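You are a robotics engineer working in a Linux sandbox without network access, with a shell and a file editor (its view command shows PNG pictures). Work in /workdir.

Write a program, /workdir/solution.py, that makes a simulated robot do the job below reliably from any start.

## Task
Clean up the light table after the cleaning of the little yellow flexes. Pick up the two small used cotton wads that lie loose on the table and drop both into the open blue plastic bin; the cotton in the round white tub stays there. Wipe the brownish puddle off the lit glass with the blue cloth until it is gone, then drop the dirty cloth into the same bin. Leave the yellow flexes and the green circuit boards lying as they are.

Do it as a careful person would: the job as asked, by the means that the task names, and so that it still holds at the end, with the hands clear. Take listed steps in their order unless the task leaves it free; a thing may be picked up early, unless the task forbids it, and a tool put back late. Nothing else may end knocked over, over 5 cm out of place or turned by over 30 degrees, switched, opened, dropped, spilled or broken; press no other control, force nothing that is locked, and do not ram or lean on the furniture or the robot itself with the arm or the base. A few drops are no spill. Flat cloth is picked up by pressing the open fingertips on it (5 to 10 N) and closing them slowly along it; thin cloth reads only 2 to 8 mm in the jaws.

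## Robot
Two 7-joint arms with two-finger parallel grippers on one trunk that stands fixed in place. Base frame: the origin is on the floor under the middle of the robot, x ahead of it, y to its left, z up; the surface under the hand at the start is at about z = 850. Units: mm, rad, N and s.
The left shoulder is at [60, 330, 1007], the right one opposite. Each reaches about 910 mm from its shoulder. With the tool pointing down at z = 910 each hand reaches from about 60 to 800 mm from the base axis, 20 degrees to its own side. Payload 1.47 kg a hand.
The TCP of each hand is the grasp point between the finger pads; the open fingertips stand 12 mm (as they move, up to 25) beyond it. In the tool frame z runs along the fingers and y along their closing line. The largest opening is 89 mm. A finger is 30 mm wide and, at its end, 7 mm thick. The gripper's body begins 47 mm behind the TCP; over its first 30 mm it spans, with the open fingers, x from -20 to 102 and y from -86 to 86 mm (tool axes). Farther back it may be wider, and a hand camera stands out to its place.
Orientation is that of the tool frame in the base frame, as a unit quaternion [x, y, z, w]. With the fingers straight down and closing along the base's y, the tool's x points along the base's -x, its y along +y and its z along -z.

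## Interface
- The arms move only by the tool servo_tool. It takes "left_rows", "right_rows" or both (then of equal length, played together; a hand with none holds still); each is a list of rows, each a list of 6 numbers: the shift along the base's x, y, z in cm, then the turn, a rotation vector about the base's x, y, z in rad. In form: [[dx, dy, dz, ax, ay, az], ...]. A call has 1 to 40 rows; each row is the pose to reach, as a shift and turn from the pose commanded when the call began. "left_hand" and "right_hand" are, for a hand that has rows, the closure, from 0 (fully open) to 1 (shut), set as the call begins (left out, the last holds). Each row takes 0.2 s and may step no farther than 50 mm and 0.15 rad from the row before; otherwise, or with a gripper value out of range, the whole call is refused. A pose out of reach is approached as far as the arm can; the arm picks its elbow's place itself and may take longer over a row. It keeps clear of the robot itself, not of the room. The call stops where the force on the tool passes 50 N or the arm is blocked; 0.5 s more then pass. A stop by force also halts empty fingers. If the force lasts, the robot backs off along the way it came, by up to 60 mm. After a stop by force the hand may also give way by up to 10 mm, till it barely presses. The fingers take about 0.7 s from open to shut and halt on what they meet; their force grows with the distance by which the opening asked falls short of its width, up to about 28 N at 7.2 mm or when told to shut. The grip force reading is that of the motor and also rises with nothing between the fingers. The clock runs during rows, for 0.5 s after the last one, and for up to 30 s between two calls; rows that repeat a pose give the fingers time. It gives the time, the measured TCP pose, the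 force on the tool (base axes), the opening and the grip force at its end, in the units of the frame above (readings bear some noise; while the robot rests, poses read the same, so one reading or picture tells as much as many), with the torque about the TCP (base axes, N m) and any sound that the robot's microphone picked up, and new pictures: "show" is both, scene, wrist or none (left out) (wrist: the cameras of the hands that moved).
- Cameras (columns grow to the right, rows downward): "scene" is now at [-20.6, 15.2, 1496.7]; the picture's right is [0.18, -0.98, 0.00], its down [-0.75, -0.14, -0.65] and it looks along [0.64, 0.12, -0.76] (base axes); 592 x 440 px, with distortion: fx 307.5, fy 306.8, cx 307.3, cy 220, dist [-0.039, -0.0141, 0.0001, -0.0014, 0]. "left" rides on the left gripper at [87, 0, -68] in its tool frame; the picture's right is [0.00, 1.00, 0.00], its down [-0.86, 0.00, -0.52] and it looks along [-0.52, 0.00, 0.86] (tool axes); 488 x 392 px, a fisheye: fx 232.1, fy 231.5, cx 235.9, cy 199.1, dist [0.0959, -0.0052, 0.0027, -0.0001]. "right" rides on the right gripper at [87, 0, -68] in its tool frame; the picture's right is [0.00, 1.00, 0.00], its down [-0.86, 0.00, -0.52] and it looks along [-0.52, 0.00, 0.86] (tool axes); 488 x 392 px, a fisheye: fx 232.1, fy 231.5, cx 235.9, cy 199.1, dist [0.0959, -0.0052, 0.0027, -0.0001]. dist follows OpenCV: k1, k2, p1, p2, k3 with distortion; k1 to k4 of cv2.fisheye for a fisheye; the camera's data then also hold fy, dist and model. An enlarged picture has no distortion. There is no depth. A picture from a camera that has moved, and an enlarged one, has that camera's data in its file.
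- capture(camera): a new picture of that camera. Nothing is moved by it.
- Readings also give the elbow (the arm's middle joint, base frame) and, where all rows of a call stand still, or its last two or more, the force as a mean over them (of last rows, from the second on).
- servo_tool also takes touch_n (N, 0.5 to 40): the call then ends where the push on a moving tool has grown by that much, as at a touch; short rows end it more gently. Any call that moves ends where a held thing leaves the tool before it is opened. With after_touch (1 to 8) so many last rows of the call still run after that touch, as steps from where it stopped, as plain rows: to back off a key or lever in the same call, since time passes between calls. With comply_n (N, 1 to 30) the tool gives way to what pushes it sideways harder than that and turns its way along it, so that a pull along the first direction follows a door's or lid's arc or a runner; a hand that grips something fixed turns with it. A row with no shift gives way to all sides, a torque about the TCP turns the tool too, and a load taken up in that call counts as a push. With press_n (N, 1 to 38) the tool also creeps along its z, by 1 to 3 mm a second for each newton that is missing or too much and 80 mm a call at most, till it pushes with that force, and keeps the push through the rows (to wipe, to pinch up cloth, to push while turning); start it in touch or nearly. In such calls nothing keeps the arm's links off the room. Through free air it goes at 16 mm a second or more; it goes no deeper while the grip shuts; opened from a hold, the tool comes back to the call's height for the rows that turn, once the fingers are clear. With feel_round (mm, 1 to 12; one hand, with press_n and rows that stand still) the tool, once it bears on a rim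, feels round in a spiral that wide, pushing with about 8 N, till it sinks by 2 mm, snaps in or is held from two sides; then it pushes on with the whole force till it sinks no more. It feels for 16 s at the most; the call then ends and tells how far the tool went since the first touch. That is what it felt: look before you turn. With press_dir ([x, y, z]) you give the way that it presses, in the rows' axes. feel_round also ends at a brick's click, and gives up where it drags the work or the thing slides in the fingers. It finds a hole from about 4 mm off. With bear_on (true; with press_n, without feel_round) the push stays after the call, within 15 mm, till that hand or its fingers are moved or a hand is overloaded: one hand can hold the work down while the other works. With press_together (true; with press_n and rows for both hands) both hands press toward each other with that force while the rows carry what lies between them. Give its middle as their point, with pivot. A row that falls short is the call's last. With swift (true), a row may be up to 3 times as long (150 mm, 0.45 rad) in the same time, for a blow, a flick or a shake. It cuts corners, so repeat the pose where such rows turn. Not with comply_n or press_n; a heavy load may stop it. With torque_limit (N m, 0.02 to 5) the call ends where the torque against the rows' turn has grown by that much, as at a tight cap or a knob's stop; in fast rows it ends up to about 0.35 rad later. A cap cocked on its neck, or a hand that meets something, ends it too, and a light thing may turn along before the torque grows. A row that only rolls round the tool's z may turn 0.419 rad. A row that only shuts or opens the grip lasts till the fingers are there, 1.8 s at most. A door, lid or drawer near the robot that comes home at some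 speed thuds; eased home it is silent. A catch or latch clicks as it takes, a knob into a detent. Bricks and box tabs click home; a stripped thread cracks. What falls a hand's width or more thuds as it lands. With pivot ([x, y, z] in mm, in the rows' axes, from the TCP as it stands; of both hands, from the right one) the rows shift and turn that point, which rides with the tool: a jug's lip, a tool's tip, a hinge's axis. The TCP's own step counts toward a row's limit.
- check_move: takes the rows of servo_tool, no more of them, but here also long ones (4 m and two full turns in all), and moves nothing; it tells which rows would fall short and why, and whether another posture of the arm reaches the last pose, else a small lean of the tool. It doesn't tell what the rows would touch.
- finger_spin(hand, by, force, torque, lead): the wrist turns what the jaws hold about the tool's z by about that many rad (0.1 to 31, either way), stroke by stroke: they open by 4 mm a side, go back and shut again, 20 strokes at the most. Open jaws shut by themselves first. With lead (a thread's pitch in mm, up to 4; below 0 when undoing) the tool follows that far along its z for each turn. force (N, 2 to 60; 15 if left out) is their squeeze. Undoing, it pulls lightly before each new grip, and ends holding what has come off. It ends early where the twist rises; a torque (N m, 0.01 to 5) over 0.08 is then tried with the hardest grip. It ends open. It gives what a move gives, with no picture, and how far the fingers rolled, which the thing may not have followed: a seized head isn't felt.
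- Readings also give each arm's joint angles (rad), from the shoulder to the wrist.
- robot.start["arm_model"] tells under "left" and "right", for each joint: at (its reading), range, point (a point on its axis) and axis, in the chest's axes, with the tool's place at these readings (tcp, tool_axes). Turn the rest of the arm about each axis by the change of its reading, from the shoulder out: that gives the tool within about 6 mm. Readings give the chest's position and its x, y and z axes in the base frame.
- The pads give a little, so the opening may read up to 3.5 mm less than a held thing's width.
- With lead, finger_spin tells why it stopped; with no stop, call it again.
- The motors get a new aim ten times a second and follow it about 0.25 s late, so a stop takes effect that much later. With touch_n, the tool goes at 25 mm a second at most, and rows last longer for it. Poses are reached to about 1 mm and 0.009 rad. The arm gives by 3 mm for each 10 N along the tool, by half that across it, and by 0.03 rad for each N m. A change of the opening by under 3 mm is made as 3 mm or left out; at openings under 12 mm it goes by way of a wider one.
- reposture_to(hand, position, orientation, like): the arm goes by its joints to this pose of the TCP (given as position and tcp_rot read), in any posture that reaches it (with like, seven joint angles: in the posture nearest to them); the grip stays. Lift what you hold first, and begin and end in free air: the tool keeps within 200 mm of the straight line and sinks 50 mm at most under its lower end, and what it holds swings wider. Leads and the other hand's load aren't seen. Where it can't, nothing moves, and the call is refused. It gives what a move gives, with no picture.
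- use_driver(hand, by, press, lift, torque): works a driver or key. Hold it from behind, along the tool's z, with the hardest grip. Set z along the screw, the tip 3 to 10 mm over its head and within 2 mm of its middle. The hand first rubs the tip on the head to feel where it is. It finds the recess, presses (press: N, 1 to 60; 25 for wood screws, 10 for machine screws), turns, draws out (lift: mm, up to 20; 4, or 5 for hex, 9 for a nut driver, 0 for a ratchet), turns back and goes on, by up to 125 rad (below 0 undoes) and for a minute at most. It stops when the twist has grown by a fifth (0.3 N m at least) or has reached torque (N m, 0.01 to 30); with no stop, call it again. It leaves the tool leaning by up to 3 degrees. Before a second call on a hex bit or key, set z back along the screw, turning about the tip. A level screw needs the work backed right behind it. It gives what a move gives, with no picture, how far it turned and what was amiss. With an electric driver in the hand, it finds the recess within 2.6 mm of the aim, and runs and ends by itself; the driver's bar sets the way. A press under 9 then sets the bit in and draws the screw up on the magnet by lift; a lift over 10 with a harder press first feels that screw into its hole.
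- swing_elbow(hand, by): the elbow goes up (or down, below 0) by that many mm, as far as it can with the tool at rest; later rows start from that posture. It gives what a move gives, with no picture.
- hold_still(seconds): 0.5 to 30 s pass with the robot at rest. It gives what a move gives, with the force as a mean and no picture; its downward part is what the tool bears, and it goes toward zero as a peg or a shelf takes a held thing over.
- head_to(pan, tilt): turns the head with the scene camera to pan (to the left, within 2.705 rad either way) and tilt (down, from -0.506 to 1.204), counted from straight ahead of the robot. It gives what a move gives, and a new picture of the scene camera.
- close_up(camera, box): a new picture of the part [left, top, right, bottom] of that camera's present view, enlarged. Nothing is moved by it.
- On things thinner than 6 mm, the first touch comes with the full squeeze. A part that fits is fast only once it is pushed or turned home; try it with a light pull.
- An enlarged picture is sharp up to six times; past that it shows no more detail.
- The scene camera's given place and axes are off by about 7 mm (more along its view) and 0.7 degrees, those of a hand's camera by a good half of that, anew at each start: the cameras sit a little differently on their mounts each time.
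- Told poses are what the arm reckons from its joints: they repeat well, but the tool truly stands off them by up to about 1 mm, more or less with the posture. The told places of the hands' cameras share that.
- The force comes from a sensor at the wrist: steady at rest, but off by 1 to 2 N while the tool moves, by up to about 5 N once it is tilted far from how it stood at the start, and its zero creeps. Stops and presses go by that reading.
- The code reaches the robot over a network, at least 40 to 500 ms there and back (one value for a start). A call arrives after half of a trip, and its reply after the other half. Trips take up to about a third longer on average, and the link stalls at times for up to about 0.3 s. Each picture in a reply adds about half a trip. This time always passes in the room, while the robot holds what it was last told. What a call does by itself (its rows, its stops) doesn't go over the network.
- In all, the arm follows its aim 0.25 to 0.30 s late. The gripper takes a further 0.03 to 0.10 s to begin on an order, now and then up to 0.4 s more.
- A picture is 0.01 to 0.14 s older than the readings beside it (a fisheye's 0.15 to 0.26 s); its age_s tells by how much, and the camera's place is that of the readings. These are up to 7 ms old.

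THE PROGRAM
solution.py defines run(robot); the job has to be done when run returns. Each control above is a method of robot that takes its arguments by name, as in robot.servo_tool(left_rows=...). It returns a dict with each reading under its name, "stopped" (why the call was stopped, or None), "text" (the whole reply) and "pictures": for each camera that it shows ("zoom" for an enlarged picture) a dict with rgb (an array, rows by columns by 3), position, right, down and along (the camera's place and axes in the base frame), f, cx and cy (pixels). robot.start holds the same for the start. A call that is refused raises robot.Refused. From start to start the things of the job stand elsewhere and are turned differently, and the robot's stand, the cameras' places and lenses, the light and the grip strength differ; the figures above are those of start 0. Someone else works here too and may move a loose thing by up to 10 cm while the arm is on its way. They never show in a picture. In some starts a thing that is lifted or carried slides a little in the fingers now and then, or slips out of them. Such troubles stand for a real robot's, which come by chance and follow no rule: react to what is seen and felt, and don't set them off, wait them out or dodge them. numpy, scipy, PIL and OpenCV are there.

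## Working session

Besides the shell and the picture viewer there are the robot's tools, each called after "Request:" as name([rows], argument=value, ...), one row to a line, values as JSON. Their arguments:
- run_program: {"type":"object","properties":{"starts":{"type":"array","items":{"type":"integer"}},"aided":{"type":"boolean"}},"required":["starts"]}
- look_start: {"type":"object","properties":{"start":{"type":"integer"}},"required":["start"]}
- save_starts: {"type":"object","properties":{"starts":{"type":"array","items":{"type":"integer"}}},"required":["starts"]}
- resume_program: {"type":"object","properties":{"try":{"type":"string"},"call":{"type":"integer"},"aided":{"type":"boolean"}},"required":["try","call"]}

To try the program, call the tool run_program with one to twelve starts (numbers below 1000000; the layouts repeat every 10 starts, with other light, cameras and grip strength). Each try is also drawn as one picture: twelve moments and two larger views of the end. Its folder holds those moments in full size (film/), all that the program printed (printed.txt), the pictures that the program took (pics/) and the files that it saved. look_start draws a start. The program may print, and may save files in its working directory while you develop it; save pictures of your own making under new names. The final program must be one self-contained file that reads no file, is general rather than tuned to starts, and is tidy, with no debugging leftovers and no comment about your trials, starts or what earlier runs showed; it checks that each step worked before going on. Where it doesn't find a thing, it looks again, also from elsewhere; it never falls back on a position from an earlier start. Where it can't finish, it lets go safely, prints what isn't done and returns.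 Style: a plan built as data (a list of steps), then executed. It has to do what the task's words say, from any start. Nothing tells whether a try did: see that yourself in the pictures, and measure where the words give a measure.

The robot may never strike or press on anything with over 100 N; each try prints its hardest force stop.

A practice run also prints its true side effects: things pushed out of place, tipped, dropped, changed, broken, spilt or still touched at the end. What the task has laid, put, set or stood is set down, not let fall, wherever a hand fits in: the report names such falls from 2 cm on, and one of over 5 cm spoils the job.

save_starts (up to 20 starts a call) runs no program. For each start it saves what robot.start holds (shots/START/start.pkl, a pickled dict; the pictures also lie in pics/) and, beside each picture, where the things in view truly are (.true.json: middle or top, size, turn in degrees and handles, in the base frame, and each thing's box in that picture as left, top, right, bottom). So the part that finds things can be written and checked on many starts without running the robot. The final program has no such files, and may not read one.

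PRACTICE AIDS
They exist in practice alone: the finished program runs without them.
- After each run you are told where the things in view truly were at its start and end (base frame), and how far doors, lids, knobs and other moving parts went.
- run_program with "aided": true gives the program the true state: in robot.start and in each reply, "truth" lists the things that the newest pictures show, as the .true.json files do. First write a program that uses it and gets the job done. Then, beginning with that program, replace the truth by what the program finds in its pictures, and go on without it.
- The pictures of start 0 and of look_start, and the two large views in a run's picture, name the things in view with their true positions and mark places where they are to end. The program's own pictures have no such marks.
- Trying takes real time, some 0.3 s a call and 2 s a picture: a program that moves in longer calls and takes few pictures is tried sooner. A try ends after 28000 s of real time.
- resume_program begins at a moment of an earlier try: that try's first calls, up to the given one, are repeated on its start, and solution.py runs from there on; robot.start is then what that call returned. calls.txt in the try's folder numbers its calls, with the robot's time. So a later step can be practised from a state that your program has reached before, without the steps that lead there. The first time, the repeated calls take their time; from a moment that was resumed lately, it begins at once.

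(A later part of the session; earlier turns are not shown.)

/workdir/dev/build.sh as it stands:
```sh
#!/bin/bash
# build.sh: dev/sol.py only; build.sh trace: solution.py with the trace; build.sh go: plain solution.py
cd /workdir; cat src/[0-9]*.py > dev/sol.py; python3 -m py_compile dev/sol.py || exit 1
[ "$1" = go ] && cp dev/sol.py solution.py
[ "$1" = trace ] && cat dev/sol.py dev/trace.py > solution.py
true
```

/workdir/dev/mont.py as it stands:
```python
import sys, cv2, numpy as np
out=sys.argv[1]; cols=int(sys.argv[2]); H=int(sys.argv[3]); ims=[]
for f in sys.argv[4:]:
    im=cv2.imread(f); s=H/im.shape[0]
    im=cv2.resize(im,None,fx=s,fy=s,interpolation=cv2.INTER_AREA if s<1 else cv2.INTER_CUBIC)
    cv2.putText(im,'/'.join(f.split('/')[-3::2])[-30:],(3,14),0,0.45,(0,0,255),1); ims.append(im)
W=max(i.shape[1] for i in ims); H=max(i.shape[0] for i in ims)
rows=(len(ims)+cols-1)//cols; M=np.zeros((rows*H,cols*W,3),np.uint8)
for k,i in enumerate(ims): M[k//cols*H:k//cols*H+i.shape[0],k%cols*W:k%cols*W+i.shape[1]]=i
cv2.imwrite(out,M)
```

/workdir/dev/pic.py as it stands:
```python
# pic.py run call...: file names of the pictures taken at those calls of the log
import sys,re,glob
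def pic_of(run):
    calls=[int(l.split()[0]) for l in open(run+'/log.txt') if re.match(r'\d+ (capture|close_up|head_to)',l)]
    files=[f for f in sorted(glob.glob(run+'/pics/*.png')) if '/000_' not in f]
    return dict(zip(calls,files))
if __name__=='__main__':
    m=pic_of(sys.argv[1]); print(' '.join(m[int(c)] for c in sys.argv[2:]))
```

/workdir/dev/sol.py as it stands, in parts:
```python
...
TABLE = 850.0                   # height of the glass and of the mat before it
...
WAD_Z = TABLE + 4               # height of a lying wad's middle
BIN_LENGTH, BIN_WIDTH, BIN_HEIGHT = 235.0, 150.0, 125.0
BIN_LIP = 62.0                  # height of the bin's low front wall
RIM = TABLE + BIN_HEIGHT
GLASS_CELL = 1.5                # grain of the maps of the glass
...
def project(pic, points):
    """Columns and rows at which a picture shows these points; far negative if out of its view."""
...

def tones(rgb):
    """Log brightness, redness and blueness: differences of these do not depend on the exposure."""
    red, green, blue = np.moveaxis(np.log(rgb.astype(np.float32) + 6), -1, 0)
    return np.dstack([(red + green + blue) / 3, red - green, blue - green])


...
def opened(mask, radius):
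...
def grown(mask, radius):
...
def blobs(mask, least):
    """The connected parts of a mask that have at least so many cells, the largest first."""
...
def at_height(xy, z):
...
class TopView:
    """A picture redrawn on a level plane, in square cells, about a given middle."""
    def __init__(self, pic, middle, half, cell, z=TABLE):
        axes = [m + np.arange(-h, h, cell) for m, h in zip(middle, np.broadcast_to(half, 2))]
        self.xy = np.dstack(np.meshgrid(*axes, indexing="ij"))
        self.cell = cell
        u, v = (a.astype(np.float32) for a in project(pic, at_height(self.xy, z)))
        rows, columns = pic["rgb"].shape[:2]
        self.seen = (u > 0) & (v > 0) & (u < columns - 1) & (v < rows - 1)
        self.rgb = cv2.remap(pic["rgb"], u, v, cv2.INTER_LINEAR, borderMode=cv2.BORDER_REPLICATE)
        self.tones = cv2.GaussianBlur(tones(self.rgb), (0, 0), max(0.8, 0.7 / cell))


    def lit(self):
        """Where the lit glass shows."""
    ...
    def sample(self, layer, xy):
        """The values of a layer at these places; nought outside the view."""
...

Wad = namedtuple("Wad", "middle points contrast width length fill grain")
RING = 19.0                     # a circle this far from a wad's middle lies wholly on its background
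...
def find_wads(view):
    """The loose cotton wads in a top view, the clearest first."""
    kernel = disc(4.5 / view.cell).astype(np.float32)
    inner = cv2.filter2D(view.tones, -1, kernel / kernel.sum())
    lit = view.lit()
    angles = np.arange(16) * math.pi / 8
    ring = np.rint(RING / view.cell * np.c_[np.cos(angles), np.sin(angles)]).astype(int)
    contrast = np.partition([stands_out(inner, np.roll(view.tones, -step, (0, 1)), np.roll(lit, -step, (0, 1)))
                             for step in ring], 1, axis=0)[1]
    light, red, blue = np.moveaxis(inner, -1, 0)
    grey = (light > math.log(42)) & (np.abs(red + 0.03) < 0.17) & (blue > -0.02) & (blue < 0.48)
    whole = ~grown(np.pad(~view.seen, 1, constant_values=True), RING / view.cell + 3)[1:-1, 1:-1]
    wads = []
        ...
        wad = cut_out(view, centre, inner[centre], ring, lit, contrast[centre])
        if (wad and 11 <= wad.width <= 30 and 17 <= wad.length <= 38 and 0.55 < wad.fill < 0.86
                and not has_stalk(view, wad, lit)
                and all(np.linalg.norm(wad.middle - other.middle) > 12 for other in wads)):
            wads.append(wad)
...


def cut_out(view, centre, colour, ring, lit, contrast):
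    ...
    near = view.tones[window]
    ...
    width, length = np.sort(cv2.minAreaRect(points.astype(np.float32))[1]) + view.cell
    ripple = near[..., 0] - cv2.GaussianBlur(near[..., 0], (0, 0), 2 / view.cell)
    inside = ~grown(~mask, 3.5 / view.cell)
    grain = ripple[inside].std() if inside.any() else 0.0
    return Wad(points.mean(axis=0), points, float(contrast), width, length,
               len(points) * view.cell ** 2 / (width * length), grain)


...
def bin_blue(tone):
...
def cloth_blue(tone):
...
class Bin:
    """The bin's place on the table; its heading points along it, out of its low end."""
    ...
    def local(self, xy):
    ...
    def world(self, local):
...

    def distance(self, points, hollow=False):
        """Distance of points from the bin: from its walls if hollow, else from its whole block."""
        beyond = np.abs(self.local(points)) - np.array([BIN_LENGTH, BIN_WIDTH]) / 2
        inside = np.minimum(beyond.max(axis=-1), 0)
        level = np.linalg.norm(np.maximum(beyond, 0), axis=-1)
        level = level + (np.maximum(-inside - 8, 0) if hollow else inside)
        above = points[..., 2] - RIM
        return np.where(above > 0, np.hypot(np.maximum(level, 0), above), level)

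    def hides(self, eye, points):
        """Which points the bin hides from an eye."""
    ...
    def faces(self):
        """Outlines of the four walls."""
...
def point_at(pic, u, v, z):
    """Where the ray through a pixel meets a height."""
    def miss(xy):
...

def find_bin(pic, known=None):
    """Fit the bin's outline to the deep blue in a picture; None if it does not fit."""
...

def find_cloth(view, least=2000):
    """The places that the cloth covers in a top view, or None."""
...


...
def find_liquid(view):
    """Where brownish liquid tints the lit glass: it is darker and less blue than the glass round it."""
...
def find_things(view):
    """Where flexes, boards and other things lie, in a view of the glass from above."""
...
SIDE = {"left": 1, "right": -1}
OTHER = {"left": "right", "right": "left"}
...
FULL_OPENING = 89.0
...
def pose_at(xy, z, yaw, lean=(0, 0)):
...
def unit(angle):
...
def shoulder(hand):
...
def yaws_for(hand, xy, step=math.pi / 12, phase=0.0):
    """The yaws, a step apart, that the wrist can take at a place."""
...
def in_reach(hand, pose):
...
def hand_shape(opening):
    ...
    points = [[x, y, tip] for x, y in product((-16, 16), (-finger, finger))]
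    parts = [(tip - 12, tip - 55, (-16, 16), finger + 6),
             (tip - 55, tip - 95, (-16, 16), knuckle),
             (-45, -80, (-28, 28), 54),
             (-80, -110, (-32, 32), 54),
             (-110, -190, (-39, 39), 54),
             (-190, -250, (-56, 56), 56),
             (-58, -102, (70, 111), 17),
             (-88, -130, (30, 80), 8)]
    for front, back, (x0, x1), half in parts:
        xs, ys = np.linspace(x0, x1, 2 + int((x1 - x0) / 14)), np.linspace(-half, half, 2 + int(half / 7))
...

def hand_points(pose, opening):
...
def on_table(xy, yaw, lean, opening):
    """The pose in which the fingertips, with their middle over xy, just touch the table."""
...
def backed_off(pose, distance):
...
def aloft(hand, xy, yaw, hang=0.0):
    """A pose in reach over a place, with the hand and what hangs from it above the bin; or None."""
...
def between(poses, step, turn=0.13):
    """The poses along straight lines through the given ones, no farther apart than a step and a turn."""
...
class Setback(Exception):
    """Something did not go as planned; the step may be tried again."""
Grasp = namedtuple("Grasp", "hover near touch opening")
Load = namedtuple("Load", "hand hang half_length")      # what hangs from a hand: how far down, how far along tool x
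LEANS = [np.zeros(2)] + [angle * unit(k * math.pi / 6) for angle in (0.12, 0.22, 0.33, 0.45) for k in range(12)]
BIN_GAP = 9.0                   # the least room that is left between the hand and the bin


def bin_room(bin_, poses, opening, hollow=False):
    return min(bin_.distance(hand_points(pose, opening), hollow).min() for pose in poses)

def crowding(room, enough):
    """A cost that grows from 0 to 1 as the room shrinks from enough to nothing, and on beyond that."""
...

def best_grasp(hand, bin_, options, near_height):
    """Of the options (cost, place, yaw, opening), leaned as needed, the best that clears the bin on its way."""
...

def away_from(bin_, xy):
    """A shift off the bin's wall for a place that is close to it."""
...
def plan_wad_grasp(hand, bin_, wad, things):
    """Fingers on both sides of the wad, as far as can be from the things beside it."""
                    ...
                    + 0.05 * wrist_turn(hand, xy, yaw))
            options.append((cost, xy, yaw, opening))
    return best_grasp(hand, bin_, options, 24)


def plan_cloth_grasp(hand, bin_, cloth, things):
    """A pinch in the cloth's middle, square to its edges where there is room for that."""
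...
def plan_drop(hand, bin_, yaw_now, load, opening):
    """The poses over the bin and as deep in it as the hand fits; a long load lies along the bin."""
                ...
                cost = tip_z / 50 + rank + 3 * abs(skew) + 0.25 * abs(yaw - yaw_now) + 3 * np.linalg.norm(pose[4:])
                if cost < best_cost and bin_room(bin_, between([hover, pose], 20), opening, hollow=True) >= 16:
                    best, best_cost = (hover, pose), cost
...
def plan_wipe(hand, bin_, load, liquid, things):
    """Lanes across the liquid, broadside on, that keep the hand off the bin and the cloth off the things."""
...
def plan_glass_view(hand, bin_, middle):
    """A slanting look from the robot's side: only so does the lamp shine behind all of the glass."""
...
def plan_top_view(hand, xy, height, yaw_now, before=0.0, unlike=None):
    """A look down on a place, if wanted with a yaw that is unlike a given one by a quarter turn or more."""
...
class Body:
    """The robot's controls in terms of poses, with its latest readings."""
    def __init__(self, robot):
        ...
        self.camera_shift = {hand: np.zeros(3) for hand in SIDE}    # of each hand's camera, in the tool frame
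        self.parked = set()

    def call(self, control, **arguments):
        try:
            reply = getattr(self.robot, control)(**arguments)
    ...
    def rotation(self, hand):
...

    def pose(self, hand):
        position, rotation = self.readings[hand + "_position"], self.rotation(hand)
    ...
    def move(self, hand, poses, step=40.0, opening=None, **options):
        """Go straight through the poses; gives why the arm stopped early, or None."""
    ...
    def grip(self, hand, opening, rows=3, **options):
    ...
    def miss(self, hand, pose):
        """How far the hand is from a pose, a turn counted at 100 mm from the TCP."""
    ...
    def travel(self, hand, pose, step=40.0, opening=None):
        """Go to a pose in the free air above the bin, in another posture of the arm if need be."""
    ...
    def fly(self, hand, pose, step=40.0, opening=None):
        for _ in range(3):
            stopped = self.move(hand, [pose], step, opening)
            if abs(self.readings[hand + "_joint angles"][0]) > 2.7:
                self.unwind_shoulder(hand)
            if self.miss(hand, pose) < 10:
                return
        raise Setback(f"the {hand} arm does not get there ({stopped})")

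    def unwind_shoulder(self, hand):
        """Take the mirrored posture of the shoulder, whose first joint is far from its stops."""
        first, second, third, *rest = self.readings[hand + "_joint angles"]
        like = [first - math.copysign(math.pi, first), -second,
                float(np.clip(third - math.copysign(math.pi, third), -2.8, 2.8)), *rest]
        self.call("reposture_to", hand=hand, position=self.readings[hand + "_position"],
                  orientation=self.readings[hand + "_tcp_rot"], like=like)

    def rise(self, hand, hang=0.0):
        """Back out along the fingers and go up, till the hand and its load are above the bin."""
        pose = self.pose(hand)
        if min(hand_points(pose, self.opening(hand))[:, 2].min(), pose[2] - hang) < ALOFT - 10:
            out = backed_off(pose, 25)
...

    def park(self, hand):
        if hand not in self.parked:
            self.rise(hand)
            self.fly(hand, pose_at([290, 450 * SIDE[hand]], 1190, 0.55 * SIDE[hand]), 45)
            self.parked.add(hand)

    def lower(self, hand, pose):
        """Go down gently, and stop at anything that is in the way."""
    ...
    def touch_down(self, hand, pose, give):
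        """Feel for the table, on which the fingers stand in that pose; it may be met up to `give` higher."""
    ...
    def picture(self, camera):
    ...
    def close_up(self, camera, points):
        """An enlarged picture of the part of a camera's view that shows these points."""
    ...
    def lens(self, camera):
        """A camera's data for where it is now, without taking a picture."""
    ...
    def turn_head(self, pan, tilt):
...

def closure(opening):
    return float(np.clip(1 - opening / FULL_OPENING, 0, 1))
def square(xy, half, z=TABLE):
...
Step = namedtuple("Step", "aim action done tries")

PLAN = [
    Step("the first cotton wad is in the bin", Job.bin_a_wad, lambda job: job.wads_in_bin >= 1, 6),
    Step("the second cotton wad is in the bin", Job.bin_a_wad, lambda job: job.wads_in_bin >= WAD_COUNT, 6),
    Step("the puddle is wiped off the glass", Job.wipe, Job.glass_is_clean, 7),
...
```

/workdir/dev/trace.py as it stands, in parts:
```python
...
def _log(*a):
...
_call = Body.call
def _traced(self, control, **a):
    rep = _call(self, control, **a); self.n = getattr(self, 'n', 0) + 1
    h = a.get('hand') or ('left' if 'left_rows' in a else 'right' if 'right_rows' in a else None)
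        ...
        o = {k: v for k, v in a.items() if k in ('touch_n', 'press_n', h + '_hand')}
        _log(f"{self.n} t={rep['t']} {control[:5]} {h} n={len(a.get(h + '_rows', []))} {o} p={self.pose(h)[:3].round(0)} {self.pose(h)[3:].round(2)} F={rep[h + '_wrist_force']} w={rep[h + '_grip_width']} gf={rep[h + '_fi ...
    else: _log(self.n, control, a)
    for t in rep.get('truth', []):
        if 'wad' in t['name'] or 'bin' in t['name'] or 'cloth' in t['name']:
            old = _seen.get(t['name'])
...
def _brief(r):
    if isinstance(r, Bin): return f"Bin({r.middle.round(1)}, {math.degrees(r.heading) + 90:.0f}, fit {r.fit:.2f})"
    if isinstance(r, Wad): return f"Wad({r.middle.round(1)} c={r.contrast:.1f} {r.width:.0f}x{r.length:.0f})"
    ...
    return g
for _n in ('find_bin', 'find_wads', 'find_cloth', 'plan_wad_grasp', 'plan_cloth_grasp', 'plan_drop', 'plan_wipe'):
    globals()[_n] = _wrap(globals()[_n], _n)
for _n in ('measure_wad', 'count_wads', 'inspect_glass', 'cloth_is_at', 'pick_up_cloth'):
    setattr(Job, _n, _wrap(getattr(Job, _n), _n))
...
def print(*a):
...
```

View /workdir/view/a.png

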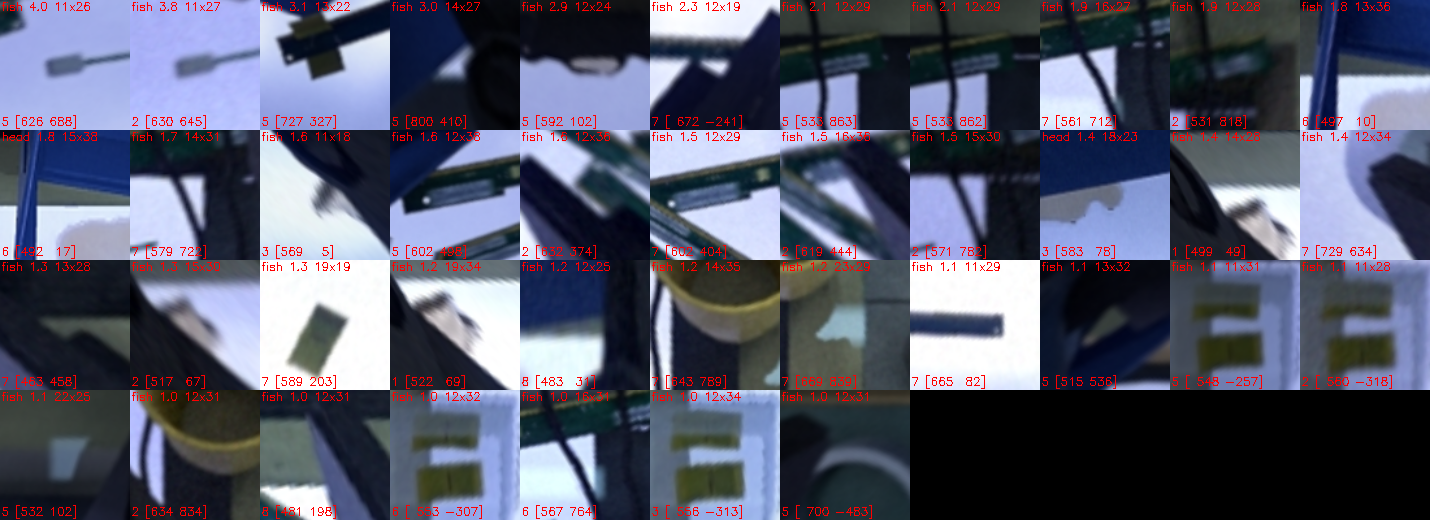

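```bash
cd /workdir && grep -A1 "close_up {'camera': '[lr]" runs/012_start7/log.txt | grep -B1 find_wads | cut -c1-90 | paste - - - | cut -c1-200 | head -16; python3 dev/mont.py view/a.png 4 330 $(python3 dev/pic.py runs/012_start7 52 54 58 6)
```

```text
6 close_up {'camera': 'right', 'box': [142, 0, 326, 159]}	   > find_wads [Wad([ 535.4 -161.8] c=1.6 20x20)] (0.1s)	--
8 close_up {'camera': 'right', 'box': [139, 0, 324, 157]}	   > find_wads [Wad([ 529.2 -163.3] c=1.4 19x21)] (0.1s)	--
11 close_up {'camera': 'right', 'box': [151, 153, 316, 270]}	   > find_wads [Wad([ 528.4 -160.8] c=1.2 21x22)] (0.1s)	--
19 close_up {'camera': 'left', 'box': [147, 0, 331, 158]}	   > find_wads [Wad([605.  162.2] c=4.8 20x28)] (0.1s)	--
21 close_up {'camera': 'left', 'box': [144, 0, 329, 157]}	   > find_wads [Wad([607.7 158.5] c=6.3 18x29)] (0.2s)	--
24 close_up {'camera': 'left', 'box': [135, 134, 321, 288]}	   > find_wads [Wad([607.8 159.4] c=5.6 19x30)] (0.1s)	--
134 close_up {'camera': 'right', 'box': [141, 0, 331, 161]}	   > find_wads [] (0.1s)	--
169 close_up {'camera': 'right', 'box': [141, 0, 332, 161]}	   > find_wads [Wad([656.4 -54.8] c=2.8 20x21)] (0.1s)	--
171 close_up {'camera': 'right', 'box': [141, 0, 332, 160]}	   > find_wads [Wad([657.  -54.3] c=2.5 20x21)] (0.1s)	--
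175 close_up {'camera': 'right', 'box': [156, 164, 319, 277]}	   > find_wads [Wad([653.6 -55.4] c=2.7 21x23)] (0.1s)	
```

View /workdir/view/a.png

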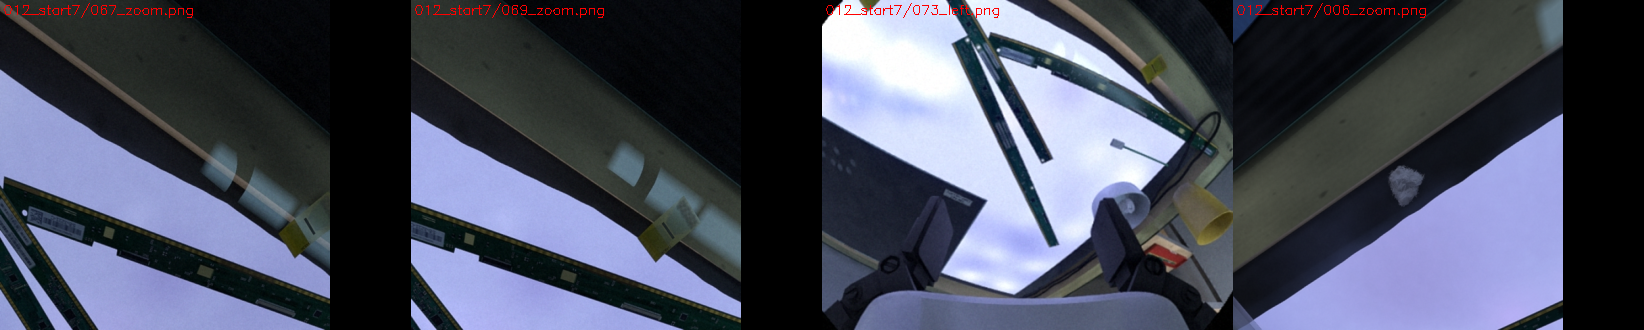

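```bash
cd /workdir && python3 - <<'E'
def sub(p, pairs):
    s=open(p).read()
    for a,b in pairs:
        assert s.count(a)==1, (p,a,s.count(a))
        s=s.replace(a,b)
    open(p,'w').write(s)
sub('src/20_pictures.py',[("""        self.tones = cv2.GaussianBlur(tones(self.rgb), (0, 0), max(0.8, 0.7 / cell))


""","""        self.tones = cv2.GaussianBlur(tones(self.rgb), (0, 0), max(0.8, 0.7 / cell))

"""),
("""        self.seen = (u > 0) & (v > 0) & (u < columns - 1) & (v < rows - 1)
""","""        self.seen = (u > 0) & (v > 0) & (u < columns - 1) & (v < rows - 1) & in_the_clear(pic, u, v)
"""),
("""def tones(rgb):""",'''def in_the_clear(pic, u, v):
    """Which pixels are free of what a hand's camera sees of the hand itself, and of its blind corners."""
    rows, columns = pic["rgb"].shape[:2]
    if pic.get("model") != "fisheye":
        return np.ones(np.shape(u), bool)
    return (v < 0.57 * rows) & (np.hypot(u - columns / 2, v - rows / 2) < 0.54 * columns)


def tones(rgb):''')])
sub('src/30_wads.py',[("width length fill grain","width length fill"),
("""        if (wad and 11 <= wad.width <= 30 and 17 <= wad.length <= 38 and 0.55 < wad.fill < 0.86
                and not""","""        if (wad and 14 <= wad.width <= 30 and 17 <= wad.length <= min(38, 2 * wad.width)
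                and 0.55 < wad.fill < 0.84 and not"""),
("""    ripple = near[..., 0] - cv2.GaussianBlur(near[..., 0], (0, 0), 2 / view.cell)
    inside = ~grown(~mask, 3.5 / view.cell)
    grain = ripple[inside].std() if inside.any() else 0.0
""",""),
("(width * length), grain)","(width * length))")])
s=open('src/40_bin.py').read()
a=s.index('def find_bin('); b=s.index('def find_cloth(')
s=s[:a]+'''class BinFit:
    """The bin's outline laid over the deep blue of a picture.

    A place is x, y, heading, and how much farther off the camera is than it is said to be.
    """

    def __init__(self, pic):
        self.pic = pic
        tone = cv2.GaussianBlur(tones(pic["rgb"]), (0, 0), 1.2)
        v, u = np.indices(tone.shape[:2])
        clear = in_the_clear(pic, u, v)
        parts = blobs(opened(bin_blue(tone) & clear, 2), 1200)
        self.blue = bin_blue(tone) & clear & (grown(parts[0], 25) if parts else False)
        self.worth = np.where(self.blue, 1.0, -1.0 * (clear & ~opened(cloth_blue(tone), 2))).astype(np.float32)

    def misfit(self, place):
        """From -1 for a perfect fit upward."""
        toward = np.r_[place[:2], RIM] - self.pic["position"]
        outline = Bin(*place[:3]).faces() + place[3] * toward / np.linalg.norm(toward)
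        drawn = np.zeros(self.worth.shape, np.uint8)
        for u, v in zip(*project(self.pic, outline)):
            if (u > -900).sum() > 2:
                cv2.fillPoly(drawn, [np.rint(np.c_[u, v][u > -900] * 16).astype(np.int32)], 1, shift=4)
        return 3e-5 * place[3] ** 2 - float(self.worth[drawn > 0].sum()) / max(self.blue.sum(), 1)

    def refine(self, place, stride):
        simplex = np.vstack([place, place + np.diag([stride, stride, stride / 100, 5])])
        return minimize(self.misfit, place, method="Nelder-Mead",
                        options={"initial_simplex": simplex, "xatol": 0.2, "fatol": 2e-4})


def find_bin(pic):
    """The bin in a picture that shows all of it, or None."""
    fit = BinFit(pic)
    if not fit.blue.any():
        return None
    row, column = ndimage.center_of_mass(fit.blue)
    middle = point_at(pic, column, row, TABLE + BIN_HEIGHT / 2)
    guesses = sorted((np.r_[middle, heading, 0] for heading in np.arange(16) * math.pi / 8), key=fit.misfit)[:4]
    best = min((fit.refine(guess, 20) for guess in guesses), key=lambda result: result.fun)
    best = min((fit.refine(best.x + [0, 0, turn, 0], 6) for turn in (0, math.pi)), key=lambda result: result.fun)
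    return Bin(*best.x[:3]) if best.fun < -0.7 else None


def bin_is_at(pic, bin_):
    """Whether a picture of a part of the bin agrees with its known place."""
    fit, place = BinFit(pic), np.r_[bin_.middle, bin_.heading, 0]
    known, best = fit.misfit(place), fit.refine(place, 8)
    return known < -0.55 and (known < best.fun + 0.05 or np.linalg.norm(best.x[:2] - bin_.middle) < 15)


'''+s[b:]
s=s.replace("np.maximum(-inside - 8, 0) if hollow else inside)","np.maximum(-inside - BIN_WALL, 0) if hollow else inside)")
open('src/40_bin.py','w').write(s)
sub('src/40_bin.py',[('''    def distance(self, points, hollow=False):
        """Distance of points from the bin: from its walls if hollow, else from its whole block."""
        beyond = np.abs(self.local(points)) - np.array([BIN_LENGTH, BIN_WIDTH]) / 2
        inside = np.minimum(beyond.max(axis=-1), 0)
        level = np.linalg.norm(np.maximum(beyond, 0), axis=-1)
        level = level + (np.maximum(-inside - BIN_WALL, 0) if hollow else inside)
        above = points[..., 2] - RIM
        return np.where(above > 0, np.hypot(np.maximum(level, 0), above), level)
''','''    def distance(self, points):
        """Distance of points from the bin's walls."""
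        beyond = np.abs(self.local(points)) - np.array([BIN_LENGTH, BIN_WIDTH]) / 2
        level = np.linalg.norm(np.maximum(beyond, 0), axis=-1) + np.maximum(-beyond.max(axis=-1) - BIN_WALL, 0)
        return np.hypot(level, np.maximum(points[..., 2] - RIM, 0))
''')])
sub('src/10_head.py',[("BIN_LIP = 62.0 ","BIN_WALL = 11.0                 # thickness of its walls with their ledge\nBIN_LIP = 62.0 ")])
sub('src/60_geometry.py',[('''    parts = [(tip - 12, tip - 55, (-16, 16), finger + 6),
             (tip - 55, tip - 95, (-16, 16), knuckle),
             (-45, -80, (-28, 28), 54),
             (-80, -110, (-32, 32), 54),
             (-110, -190, (-39, 39), 54),
             (-190, -250, (-56, 56), 56),
             (-58, -102, (70, 111), 17),
             (-88, -130, (30, 80), 8)]
''','''    parts = [(tip - 9, tip - 45, (-16, 16), finger + 7),        # from z, to z, span in x, half width in y
             (tip - 45, tip - 57, (-14, 14), finger + 17),
             (tip - 57, tip - 95, (-10, 10), knuckle + 4),
             (-45, -80, (-28, 28), 52),                         # the body
             (-80, -110, (-32, 32), 52),
             (-110, -190, (-39, 39), 54),
             (-190, -250, (-56, 56), 56),
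             (-80, -128, (-59, -30), 18),                       # the block on its back
             (-110, -135, (30, 48), 7),                         # the camera and its stalk
             (-99, -125, (48, 64), 7),
             (-88, -115, (64, 80), 7),
             (-62, -102, (72, 111), 16)]
''')])
sub('src/65_planning.py',[
('''Load = namedtuple("Load", "hand hang half_length")      # what hangs from a hand: how far down, how far along tool x
''','''Load = namedtuple("Load", "name hand grasp hang half_length")   # it hangs so far down and so far along the tool's x
'''),
("BIN_GAP = 9.0 ","BIN_GAP = 8.0 "),
('''def bin_room(bin_, poses, opening, hollow=False):
    return min(bin_.distance(hand_points(pose, opening), hollow).min() for pose in poses)''','''def bin_room(bin_, poses, opening):
    return min(bin_.distance(hand_points(pose, opening)).min() for pose in poses)'''),
("opening, hollow=True) >= 16","opening) >= 14"),
])
s=open('src/65_planning.py').read()
a=s.index('def best_grasp('); b=s.index('def away_from(')
s=s[:a]+'''def best_grasp(hand, bin_, options, aim):
    """Of the options (cost, place, yaw, opening), leaned as needed, the best that clears the bin on its way.

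    A lean costs the more, the higher it lifts the fingertips' edge off the table at the place aimed at.
    """
    leans = np.array(LEANS)
    costs = np.array([cost + 4 * np.linalg.norm(leans, axis=1)
                      + 0.4 * (16 * np.abs(leans @ unit(yaw)) + 30 * np.abs(leans @ unit(yaw + math.pi / 2))
                               + leans @ (aim - xy))
                      for cost, xy, yaw, _ in options])
    best, best_cost = None, math.inf
    for k, m in zip(*np.unravel_index(np.argsort(costs, axis=None), costs.shape)):
        if costs[k, m] >= best_cost:
            break
        _, xy, yaw, opening = options[k]
        touch = on_table(xy, yaw, leans[m], opening)
        near = backed_off(touch, 24)
        room = bin_room(bin_, [touch], opening)
        if room < BIN_GAP or costs[k, m] + 4 * crowding(room, 30) >= best_cost or not in_reach(hand, near):
            continue
        for aside in (away_from(bin_, near[:2]), 0):
            hover = aloft(hand, near[:2] + aside, yaw)
            if hover is not None:
                on_the_way = min(room, bin_room(bin_, between([hover, near], 10), opening))
                cost = costs[k, m] + 4 * crowding(on_the_way, 30)
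                if on_the_way >= BIN_GAP and cost < best_cost:
                    best, best_cost = Grasp(hover, near, touch, opening), cost
    if best is None:
        raise Setback("there is no room for the hand there")
    return best


'''+s[b:]
s=s.replace("""            options.append((cost, xy, yaw, opening))
    return best_grasp(hand, bin_, options, 24)


def plan_cloth""","""            options.append((cost, xy, yaw, opening))
    return best_grasp(hand, bin_, options, wad.middle)


def plan_cloth""").replace("best_grasp(hand, bin_, options, 24)","best_grasp(hand, bin_, options, middle)")
open('src/65_planning.py','w').write(s)

sub('src/70_body.py',[
('''        self.parked = set()

''','''        self.parked = set()
        self.empty_grip = {}                                        # each hand's opening and force, shut on nothing

'''),
('''    def pose(self, hand):''','''    def squeeze(self, hand):
        return self.readings[hand + "_finger_force"]

    def holds_something(self, hand):
        """Whether the shut fingers read wider or harder than they do with nothing between them."""
        opening, squeeze = self.empty_grip[hand]
        return self.opening(hand) > opening + 1.0 or self.squeeze(hand) > 1.1 * squeeze

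    def pose(self, hand):'''),
('''        for _ in range(3):
            stopped = self.move(hand, [pose], step, opening)
            if abs(self.readings[hand + "_joint angles"][0]) > 2.7:
                self.unwind_shoulder(hand)
            if self.miss(hand, pose) < 10:
                return
''','''        for _ in range(4):
            stopped = self.move(hand, [pose], step, opening)
            if abs(self.readings[hand + "_joint angles"][0]) > 2.7 and not self.mirror_shoulder(hand):
                self.move(hand, [resting(hand)], step)
                self.mirror_shoulder(hand)
            if self.miss(hand, pose) < 10:
                return
'''),
('''    def unwind_shoulder(self, hand):
        """Take the mirrored posture of the shoulder, whose first joint is far from its stops."""
''','''    def mirror_shoulder(self, hand):
        """Take the shoulder's other posture, half a turn round its first joint; gives whether that could be done."""
'''),
('''        self.call("reposture_to", hand=hand, position=self.readings[hand + "_position"],
                  orientation=self.readings[hand + "_tcp_rot"], like=like)
''','''        try:
            self.call("reposture_to", hand=hand, position=self.readings[hand + "_position"],
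                      orientation=self.readings[hand + "_tcp_rot"], like=like)
        except Setback:
            return False
        return True
'''),
('''    def park(self, hand):
        if hand not in self.parked:
            self.rise(hand)
            self.fly(hand, pose_at([290, 450 * SIDE[hand]], 1190, 0.55 * SIDE[hand]), 45)
            self.parked.add(hand)
''','''    def park(self, hand, opening=None):
        if hand not in self.parked:
            self.rise(hand)
            self.fly(hand, resting(hand), 45, opening)
            self.parked.add(hand)

    def make_ready(self, hand):
        """Park a hand, in the posture from which it can reach across, and feel its empty grip."""
        self.park(hand, opening=0)
        if self.readings[hand + "_joint angles"][1] < 0:
            self.mirror_shoulder(hand)
        self.grip(hand, 0)
        self.empty_grip[hand] = self.opening(hand), self.squeeze(hand)
'''),
('''def closure(opening):''','''def resting(hand):
    return pose_at([290, 450 * SIDE[hand]], 1190, 0.55 * SIDE[hand])


def closure(opening):'''),
])
E
cat > src/80_job.py <<'E'

# ---------------------------------------------------------------- the job

class Job:
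    """What is known of the table, and the actions and checks that the plan is made of."""

    def __init__(self, robot):
        self.body = Body(robot)
        self.bin = None
        self.bounds = None          # lowest and highest x and y of the table
        self.load = None            # what a hand holds
        self.sightings = []         # places where a wad was seen and which are still to be visited
        self.false_leads = []       # places where a close look showed none
        self.wads_lifted = self.wads_let_go = self.wads_in_bin = 0
        self.puddle = None          # the places that it covered at first
        self.liquid = None          # the places that are still wet
        self.things = None          # the places of what lies near the puddle
        self.cloth_in_bin = False

    # ---- looking over the table

    def get_ready(self):
        for hand in SIDE:
            self.body.make_ready(hand)
        self.survey()

    def park_hands(self):
        for hand in SIDE:
            self.body.park(hand)

    def survey(self):
        """With both arms aside, find the table and the bin with the head's camera."""
        self.park_hands()
        for pan, tilt in ((0.0, 0.85), (0.4, 0.9), (-0.4, 0.9)):
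            pic = self.body.turn_head(pan, tilt)
            view = TopView(pic, (700, 100), (500, 1000), 4.0)
            glass = blobs(view.lit(), 30000 / view.cell ** 2)
            found = find_bin(pic)
            if glass and found:
                lit = view.xy[np.any(glass, axis=0)]
                self.bounds = np.array([lit.min(axis=0) - [340, 40], lit.max(axis=0) + 40])
                self.bin = found
                return pic
        raise Setback("the lit table with the blue bin is not in view")

    def workable(self, xy):
        """Which places are on the table, outside the bin, and near enough to a shoulder."""
        near = [np.linalg.norm(xy - shoulder(hand)[:2], axis=-1) < 770 for hand in SIDE]
        on_top = ((xy > self.bounds[0]) & (xy < self.bounds[1])).all(axis=-1)
        return on_top & (near[0] | near[1]) & ~self.bin.holds(xy)

    def grid(self, step):
        places = np.array(list(product(*(np.arange(*ends, step) for ends in self.bounds.T))))
        return places[self.workable(places)]

    def head_views(self):
        """Enlarged views of the table from the head, the lit glass first."""
        for x, y in product((640, 330), (-10, 400, -420)):
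            if self.workable(square((x, y), 170)[:, :2]).any():
                self.park_hands()
                try:
                    pic = self.body.close_up("scene", square((x, y), (190, 245)))
                except Setback:
                    continue
                yield TopView(pic, (x, y), (220, 270), 1.0, WAD_Z)

    def hand_views(self):
        """Views from above with the hands' cameras: first round the bin, then all over the table."""
        sides = self.bin.world(np.array([[-1, 0], [0, 1], [0, -1], [1, 0]]) * [BIN_LENGTH + 90, BIN_WIDTH + 90] / 2)
        spots = sorted(sides[self.workable(sides)], key=lambda xy: -xy[0])
        spots += sorted(self.grid(200) + 90, key=lambda xy: (xy[1] < 0, abs(xy[1])))
        for xy in spots:
            hand = "left" if xy[1] > 0 else "right"
            try:
                self.body.travel(hand, plan_top_view(hand, xy, 320, self.body.pose(hand)[3], before=30))
            except Setback:
                continue
            yield TopView(self.body.picture(hand), xy, 240, 1.0, WAD_Z)

    def hand_for(self, *places):
        """The hand that best reaches these places and the bin, for which it can lean farther."""
        def strain(hand):
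            reach = [np.linalg.norm(xy - shoulder(hand)[:2]) for xy in places]
            return max(*reach, np.linalg.norm(self.bin.middle - shoulder(hand)[:2]) - 100)
        return min(SIDE, key=strain)

    def look_into_bin(self, hand):
        """Measure the bin's place afresh from above it; gives the picture."""
        for _ in range(4):
            self.body.travel(hand, plan_top_view(hand, self.bin.middle, 385, self.body.pose(hand)[3], before=62), 30)
            pic = self.body.picture(hand)
            found = find_bin(pic)
            if found is None:
                self.survey()
                continue
            shift, self.bin = np.linalg.norm(found.middle - self.bin.middle), found
            if shift < 25:
                return pic
        raise Setback("the bin's place is unsure")

    def bin_floor(self, hand):
        """An enlarged view of the bin's floor from the hand that looks into it, and where the floor lies in it."""
        floor = self.bin.world(square((0, 0), (BIN_LENGTH / 2, BIN_WIDTH / 2))[:, :2])
        view = TopView(self.body.close_up(hand, at_height(floor, TABLE)), self.bin.middle, 145, 1.0, WAD_Z + 3)
        return view, self.bin.holds(view.xy) & view.seen

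    # ---- picking up and letting go

    def approach(self, hand, plan, place):
        """Plan a grasp and go down till just above it; next to the bin, measure the bin first."""
        if self.bin.holds(place, 150):
            self.look_into_bin(hand)
        grasp = plan()
        self.body.travel(hand, grasp.hover, opening=grasp.opening)
        self.body.lower(hand, grasp.near)
        return grasp

    def lift(self, load):
        """Take up what the fingers have shut on, by the way that they came."""
        self.load = load
        self.body.move(load.hand, [load.grasp.near], 10)
        if not self.body.holds_something(load.hand):
            self.body.grip(load.hand, load.grasp.opening)
            self.load = None
        self.body.move(load.hand, [load.grasp.hover], 15)
        self.body.rise(load.hand, load.hang)
        if not self.holds(load.name):
            raise Setback(f"the {load.name} did not come up")

    def holds(self, name):
        if self.load and not self.body.holds_something(self.load.hand):
            self.load = None
        return self.load is not None and self.load.name == name

    def check_load(self, load):
        if not self.holds(load.name):
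            raise Setback(f"the {load.name} has slipped out of the fingers")

    def drop_in_bin(self):
        """Carry the load over the bin, lower it in and let it go."""
        load, hand = self.load, self.load.hand
        self.look_into_bin(hand)
        self.check_load(load)
        hover, deep = plan_drop(hand, self.bin, self.body.pose(hand)[3], load, 45)
        self.body.travel(hand, hover, 25)
        if not bin_is_at(self.body.picture(hand), self.bin):
            raise Setback("the bin has moved")
        self.body.lower(hand, deep)
        for opening in (14, 28, 45):
            self.body.grip(hand, opening, rows=2)
        self.load = None
        self.body.move(hand, [hover], 20)

    def put_back(self):
        """Set the load down where it was picked up."""
        _, hand, grasp, hang, _ = self.load
        self.body.travel(hand, self.over(hand, grasp.hover[:2], grasp.hover[3]), 25)
        self.body.move(hand, [grasp.hover, backed_off(grasp.touch, 12)], 10, touch_n=7)
        self.body.grip(hand, 45)
        self.load = None
        self.body.move(hand, [grasp.near, grasp.hover], 20)

    def over(self, hand, xy, yaw):
        pose = aloft(hand, xy, yaw, self.load.hang)
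        if pose is None:
            raise Setback("that place is out of reach")
        return pose

    # ---- the wads

    def likely_wads(self):
        """Places that may hold a loose wad: the clear ones as they come into view, at last the doubtful ones."""
        while self.sightings:
            yield self.sightings.pop(0)
        self.survey()
        doubtful = []
        for view in itertools.chain(self.head_views(), self.hand_views()):
            for wad in find_wads(view):
                if not self.workable(wad.middle):
                    continue
                if wad.contrast > 2 and not close_to(wad.middle, self.false_leads, 25):
                    self.sightings.append(wad.middle)
                elif not close_to(wad.middle, [other.middle for other in doubtful], 25):
                    doubtful.append(wad)
            while self.sightings:
                yield self.sightings.pop(0)
        for wad in sorted(doubtful, key=lambda wad: -wad.contrast)[:6]:
            yield wad.middle

    def measure_wad(self, hand, guess):
        """A wad near a place and the things round it, or None.

        It is looked at from above with two yaws: their disagreement tells how the camera sits on the hand.
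        """
        looks = []
        for _ in range(5):
            unlike = looks[0][0][3] if looks else None
            pose = plan_top_view(hand, guess, 250, self.body.pose(hand)[3], unlike=unlike)
            self.body.travel(hand, pose, opening=FULL_OPENING)
            view = TopView(self.body.close_up(hand, square(guess, 70)), guess, 75, 0.5, WAD_Z)
            wad = self.nearest_wad(view, guess)
            if wad is None or np.linalg.norm(wad.middle - guess) > (15 if looks else 35):
                wad = wad or self.nearest_wad(TopView(self.body.picture(hand), guess, 160, 1.0, WAD_Z), guess)
                if wad is None:
                    return None
                guess, looks = wad.middle, []
                continue
            guess = wad.middle
            looks.append((pose, wad, self.body.rotation(hand).as_matrix()[:2, :2]))
            if len(looks) == 2:
                (_, first, axes1), (_, second, axes2) = looks
                shift = np.linalg.solve(axes1 - axes2, second.middle - first.middle)
                self.body.camera_shift[hand][:2] += shift
                things = view.xy[find_things(view) & (distance_from(view.xy, wad.points) > 4)]
                offset = axes2 @ shift
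                return wad._replace(middle=wad.middle + offset, points=wad.points + offset), things[::5] + offset
        return None

    def nearest_wad(self, view, xy):
        wads = [wad for wad in find_wads(view) if self.workable(wad.middle)]
        return min(wads, key=lambda wad: np.linalg.norm(wad.middle - xy), default=None)

    def find_a_wad(self):
        """The hand to use, a loose wad and the things round it; None if there is no loose wad."""
        for guess in self.likely_wads():
            hand = self.hand_for(guess)
            measured = self.measure_wad(hand, guess)
            if measured:
                return hand, *measured
            self.false_leads.append(guess)
        return None

    def pick_up_wad(self, hand, wad, things):
        self.sightings = [wad.middle] + [xy for xy in self.sightings if not close_to(xy, [wad.middle], 35)]
        grasp = self.approach(hand, lambda: plan_wad_grasp(hand, self.bin, wad, things), wad.middle)
        if not self.bin.hides(self.body.lens(hand)["position"], at_height(wad.middle, TABLE)):
            view = TopView(self.body.close_up(hand, square(wad.middle, 45)), wad.middle, 50, 0.5, WAD_Z)
            still = self.nearest_wad(view, wad.middle)
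            if still is None or np.linalg.norm(still.middle - wad.middle) > 10:
                raise Setback("the wad has moved")
        self.body.touch_down(hand, grasp.touch, 4)
        self.body.grip(hand, 0, rows=5, press_n=2)
        self.lift(Load("wad", hand, grasp, 0.0, 0.0))
        self.sightings.pop(0)
        self.wads_lifted += 1

    def bin_a_wad(self):
        before = self.wads_in_bin
        if not self.holds("wad"):
            found = self.find_a_wad()
            if found is None:
                self.count_wads(self.hand_for(self.bin.middle))
                self.wads_in_bin = max(self.wads_in_bin, self.wads_let_go)
                if self.wads_in_bin <= before:
                    raise Setback("no loose wad is in view")
                return
            self.pick_up_wad(*found)
        hand = self.load.hand
        self.drop_in_bin()
        self.wads_let_go += 1
        self.count_wads(hand)
        if self.wads_in_bin <= before:
            raise Setback("the wad is not to be seen in the bin")

    def count_wads(self, hand):
        self.look_into_bin(hand)
        self.wads_in_bin = min(wads_on_floor(*self.bin_floor(hand)), self.wads_lifted)

    # ---- the puddle

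    def find_puddle(self):
        self.survey()
        for view in itertools.chain(self.head_views(), self.hand_views()):
            for part in blobs(find_liquid(view) & self.workable(view.xy), 450 / view.cell ** 2)[:2]:
                guess = view.xy[part].mean(axis=0)
                hand = self.hand_for(guess)
                self.body.park(OTHER[hand])
                self.inspect_glass(hand, guess)
                if len(self.liquid) * GLASS_CELL ** 2 > 800:
                    self.puddle = self.liquid
                    return
        raise Setback("no puddle is in view")

    def inspect_glass(self, hand, middle):
        """Look at the glass round a place with a hand's camera, and note the liquid and the things there."""
        self.body.fly(hand, plan_glass_view(hand, self.bin, middle), opening=FULL_OPENING)
        view = TopView(self.body.close_up(hand, square(middle + [40, 0], (110, 150))), middle, 200, GLASS_CELL)
        wet = find_liquid(view) & (np.linalg.norm(view.xy - middle, axis=-1) < 130)
        if view.sample(view.lit() | wet, square(middle, 25)[:, :2]).mean() < 0.6:
            raise Setback("the glass is hidden there")
        self.liquid = view.xy[np.any([wet & False] + blobs(wet, 30 / GLASS_CELL ** 2), axis=0)]
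        self.things = view.xy[find_things(view) & ~grown(wet, 4)][::5]

    def wipe(self):
        if self.puddle is None:
            self.find_puddle()
        middle = self.puddle.mean(axis=0)
        if not self.holds("cloth"):
            self.pick_up_cloth(middle)
        load, hand = self.load, self.load.hand
        if self.bin.holds(middle, 200):
            self.look_into_bin(hand)
        stops = plan_wipe(hand, self.bin, load, self.liquid, self.things)
        first = (stops[0] + stops[-1]) / 2
        self.body.travel(hand, self.over(hand, first[:2] + away_from(self.bin, first[:2]), first[3]), 25)
        self.body.lower(hand, backed_off(first, 22))
        self.check_load(load)
        self.body.touch_down(hand, first, 16)
        lanes = [stops[k:k + 2] for k in range(0, len(stops), 2)]
        way = [stop for k, lane in enumerate(lanes) for stop in (lane[::-1] if k % 2 else lane)]
        for stop in way + way[-2::-1] + [first]:
            pose = np.r_[stop[:2], self.body.pose(hand)[2], stop[3:]]
            stopped = self.body.move(hand, [pose], 11, press_n=6)
            self.check_load(load)
            if stopped:
                raise Setback(f"the wiping was interrupted ({stopped})")
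        self.body.rise(hand, load.hang)
        aside = (330, 260 * SIDE[hand])
        yaw = min(yaws_for(hand, aside), key=lambda yaw: abs(yaw - first[3]))
        self.body.travel(hand, self.over(hand, aside, yaw), 25)
        self.inspect_glass(OTHER[hand], middle)
        if len(self.liquid):
            raise Setback("some of the puddle is left")

    def glass_is_clean(self):
        return self.puddle is not None and not len(self.liquid)

    # ---- the cloth

    def find_the_cloth(self):
        """Roughly where the cloth lies, seen with the head or else with the hands."""
        head = TopView(self.survey(), self.bounds.mean(axis=0), np.ptp(self.bounds, axis=0) / 2, 2.0, TABLE + 2)
        for view in itertools.chain([head], self.hand_views()):
            view.seen &= self.workable(view.xy)
            cloth = find_cloth(view)
            if cloth is not None:
                return cloth.mean(axis=0)
        raise Setback("the cloth is not in view")

    def pick_up_cloth(self, *then):
        if self.load:
            self.put_back()
        guess = self.find_the_cloth()
        hand = self.hand_for(guess, *then)
        for _ in range(3):
            self.body.travel(hand, plan_top_view(hand, guess, 300, self.body.pose(hand)[3], before=60),
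                             opening=FULL_OPENING)
            view = TopView(self.body.picture(hand), guess, 230, 1.5, TABLE + 2)
            view.seen &= ~self.bin.holds(view.xy, -10)
            cloth = find_cloth(view)
            if cloth is None:
                raise Setback("the cloth is not where it was seen")
            shift, guess = np.linalg.norm(cloth.mean(axis=0) - guess), cloth.mean(axis=0)
            if shift < 30:
                break
        things = view.xy[find_things(view) & (distance_from(view.xy, cloth) > 4)][::3]
        grasp = self.approach(hand, lambda: plan_cloth_grasp(hand, self.bin, cloth, things), guess)
        if not self.cloth_is_at(hand, cloth):
            raise Setback("the cloth has moved")
        self.body.touch_down(hand, grasp.touch, 18)
        for opening in [*np.arange(grasp.opening, 25, -13), 22, 12, 0]:
            self.body.grip(hand, opening, press_n=7)
        offsets = cloth - grasp.touch[:2]
        self.lift(Load("cloth", hand, grasp, 10 + np.linalg.norm(offsets, axis=1).max() * 0.8,
                       np.abs(offsets @ unit(grasp.touch[3])).max()))
        self.body.grip(hand, 0)

    def cloth_is_at(self, hand, cloth):
        """Whether the cloth, as far as the hand's camera sees it, still covers these places."""
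        view = TopView(self.body.picture(hand), cloth.mean(axis=0), 170, 2.0, TABLE + 2)
        clear = view.seen & ~self.bin.holds(view.xy, 10)
        expected, seen = (distance_from(view.xy, cloth) < 2) & clear, cloth_blue(view.tones) & clear
        return (expected & seen).sum() > 0.7 * (expected | seen).sum()

    def bin_the_cloth(self):
        if not self.holds("cloth"):
            self.pick_up_cloth()
        hand = self.load.hand
        self.drop_in_bin()
        self.look_into_bin(hand)
        self.cloth_in_bin = cloth_on_floor(*self.bin_floor(hand))
        if not self.cloth_in_bin:
            raise Setback("the cloth is not to be seen in the bin")

    # ---- between tries and at the end

    def recover(self):
        """Bring the hands back into the free air."""
        for hand in SIDE:
            self.body.rise(hand, self.load.hang if self.load and self.load.hand == hand else 0.0)

    def clear_hands(self):
        if self.load and self.holds(self.load.name):
            self.put_back()
        self.park_hands()

    def hands_are_clear(self):
        return self.load is None and len(self.body.parked) == len(SIDE)


def close_to(xy, places, distance):
    return any(np.linalg.norm(xy - place) < distance for place in places)


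def distance_from(xy, points):
    return cKDTree(points).query(xy, distance_upper_bound=30)[0]

E
cat >> src/40_bin.py <<'E'

def wads_on_floor(view, floor):
    """How many wads lie on the bin's floor: they are the only grey things there."""
    light, red, blue = np.moveaxis(view.tones, -1, 0)
    grey = floor & (blue - red < 0.5) & (light > np.median(light[floor]) - 0.1)
    return sum(1 + (part.sum() * view.cell ** 2 > 520) for part in blobs(opened(grey, 3), 100))


def cloth_on_floor(view, floor):
    """Whether the cloth lies on the bin's floor, whose blue is much deeper."""
    _, red, blue = np.moveaxis(view.tones, -1, 0)
    depth = blue - red
    paler = floor & (depth < np.percentile(depth[floor], 75) - 0.2)
    return opened(paler, 3).sum() * view.cell ** 2 > 3000

E
python3 - <<'E'
p='/workdir/src/90_plan.py'; s=open(p).read()
s=s.replace('''PLAN = [
''','''PLAN = [
    Step("the table is in view", Job.get_ready, lambda job: job.bin is not None, 2),
''')
open(p,'w').write(s)
p='/workdir/dev/trace.py'; s=open(p).read()
s=s.replace(", fit {r.fit:.2f})",")").replace("'find_cloth', ","'find_cloth', 'bin_is_at', 'wads_on_floor', 'cloth_on_floor', ").replace("'count_wads', ","")
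s=s.replace("j={np.round(","el={rep[h + '_elbow'][2]:.0f} j={np.round(").replace("if 'wad' in t['name'] or","if 'fresh' not in t['name'] and 'wad' in t['name'] or")
s=s.replace("    rep = _call(self, control, **a); self.n","    try: rep = _call(self, control, **a)\n    except Setback as e:\n        _log('   REFUSED', e); raise\n    self.n")
open(p,'w').write(s)
E
dev/build.sh trace; tail -c 300 src/40_bin.py | cat -A | tail -3; python3 - <<'E'
import sys; sys.path.insert(0,'/workdir/dev')
from io_ import *; from pic import *; import sol, math, re, time
from sol import *
b=Bin(572,355,math.radians(-231))
pts=np.array([[666+x,250+y] for x in range(-14,15) for y in range(-14,15) if (x/13)**2+(y/10)**2<1],float)
w=Wad(pts.mean(0),pts,5,20,26,.7); t=time.time()
g=plan_wad_grasp('left',b,w,np.zeros((0,2))); print([np.round(x,2) for x in g], bin_room(b,between([g.hover,g.near,g.touch],5),g.opening), time.time()-t)
for f in ('029','066','085','031','033'):
    p=load(f'/workdir/runs/012_start5/pics/{f}_left.png'); r=find_bin(p); print(f, r and (r.middle.round(1), math.degrees(r.heading)+90), bin_is_at(p,b), [bin_is_at(p,Bin(*(b.middle+40*unit(a)),b.heading)) for a in np.arange(8)*.785])
E
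```

```text
    paler = floor & (depth < np.percentile(depth[floor], 75) - 0.2)$
    return opened(paler, 3).sum() * view.cell ** 2 > 3000$
$
[array([ 685.67,  205.78, 1031.  ,    2.36,    0.  ,    0.  ]), array([6.7024e+02, 2.2484e+02, 9.0699e+02, 2.3600e+00, 0.0000e+00,
       4.5000e-01]), array([6.7024e+02, 2.3528e+02, 8.8538e+02, 2.3600e+00, 0.0000e+00,
       4.5000e-01]), np.float64(40.63)] 8.992485366619395 2.332357168197632
029 (array([568.5, 351.5]), 219.0483056320352) True [np.False_, np.False_, np.False_, np.False_, np.False_, np.False_, np.False_, np.False_]
066 (array([570.5, 353.4]), 218.67855509843983) True [np.False_, np.False_, np.False_, np.False_, np.False_, np.False_, np.False_, np.False_]
085 (array([569.7, 357.2]), 219.05994738529574) True [np.False_, np.False_, np.False_, np.False_, np.False_, np.False_, np.False_, np.False_]
031 (array([571.4, 353.1]), 218.71332613088094) True [np.False_, np.False_, np.False_, np.False_, np.False_, np.False_, np.False_, np.False_]
033 (array([570.2, 353.3]), 218.34402871981786) True [np.False_, np.False_, np.False_, np.False_, np.False_, np.False_, np.False_, np.False_]
```

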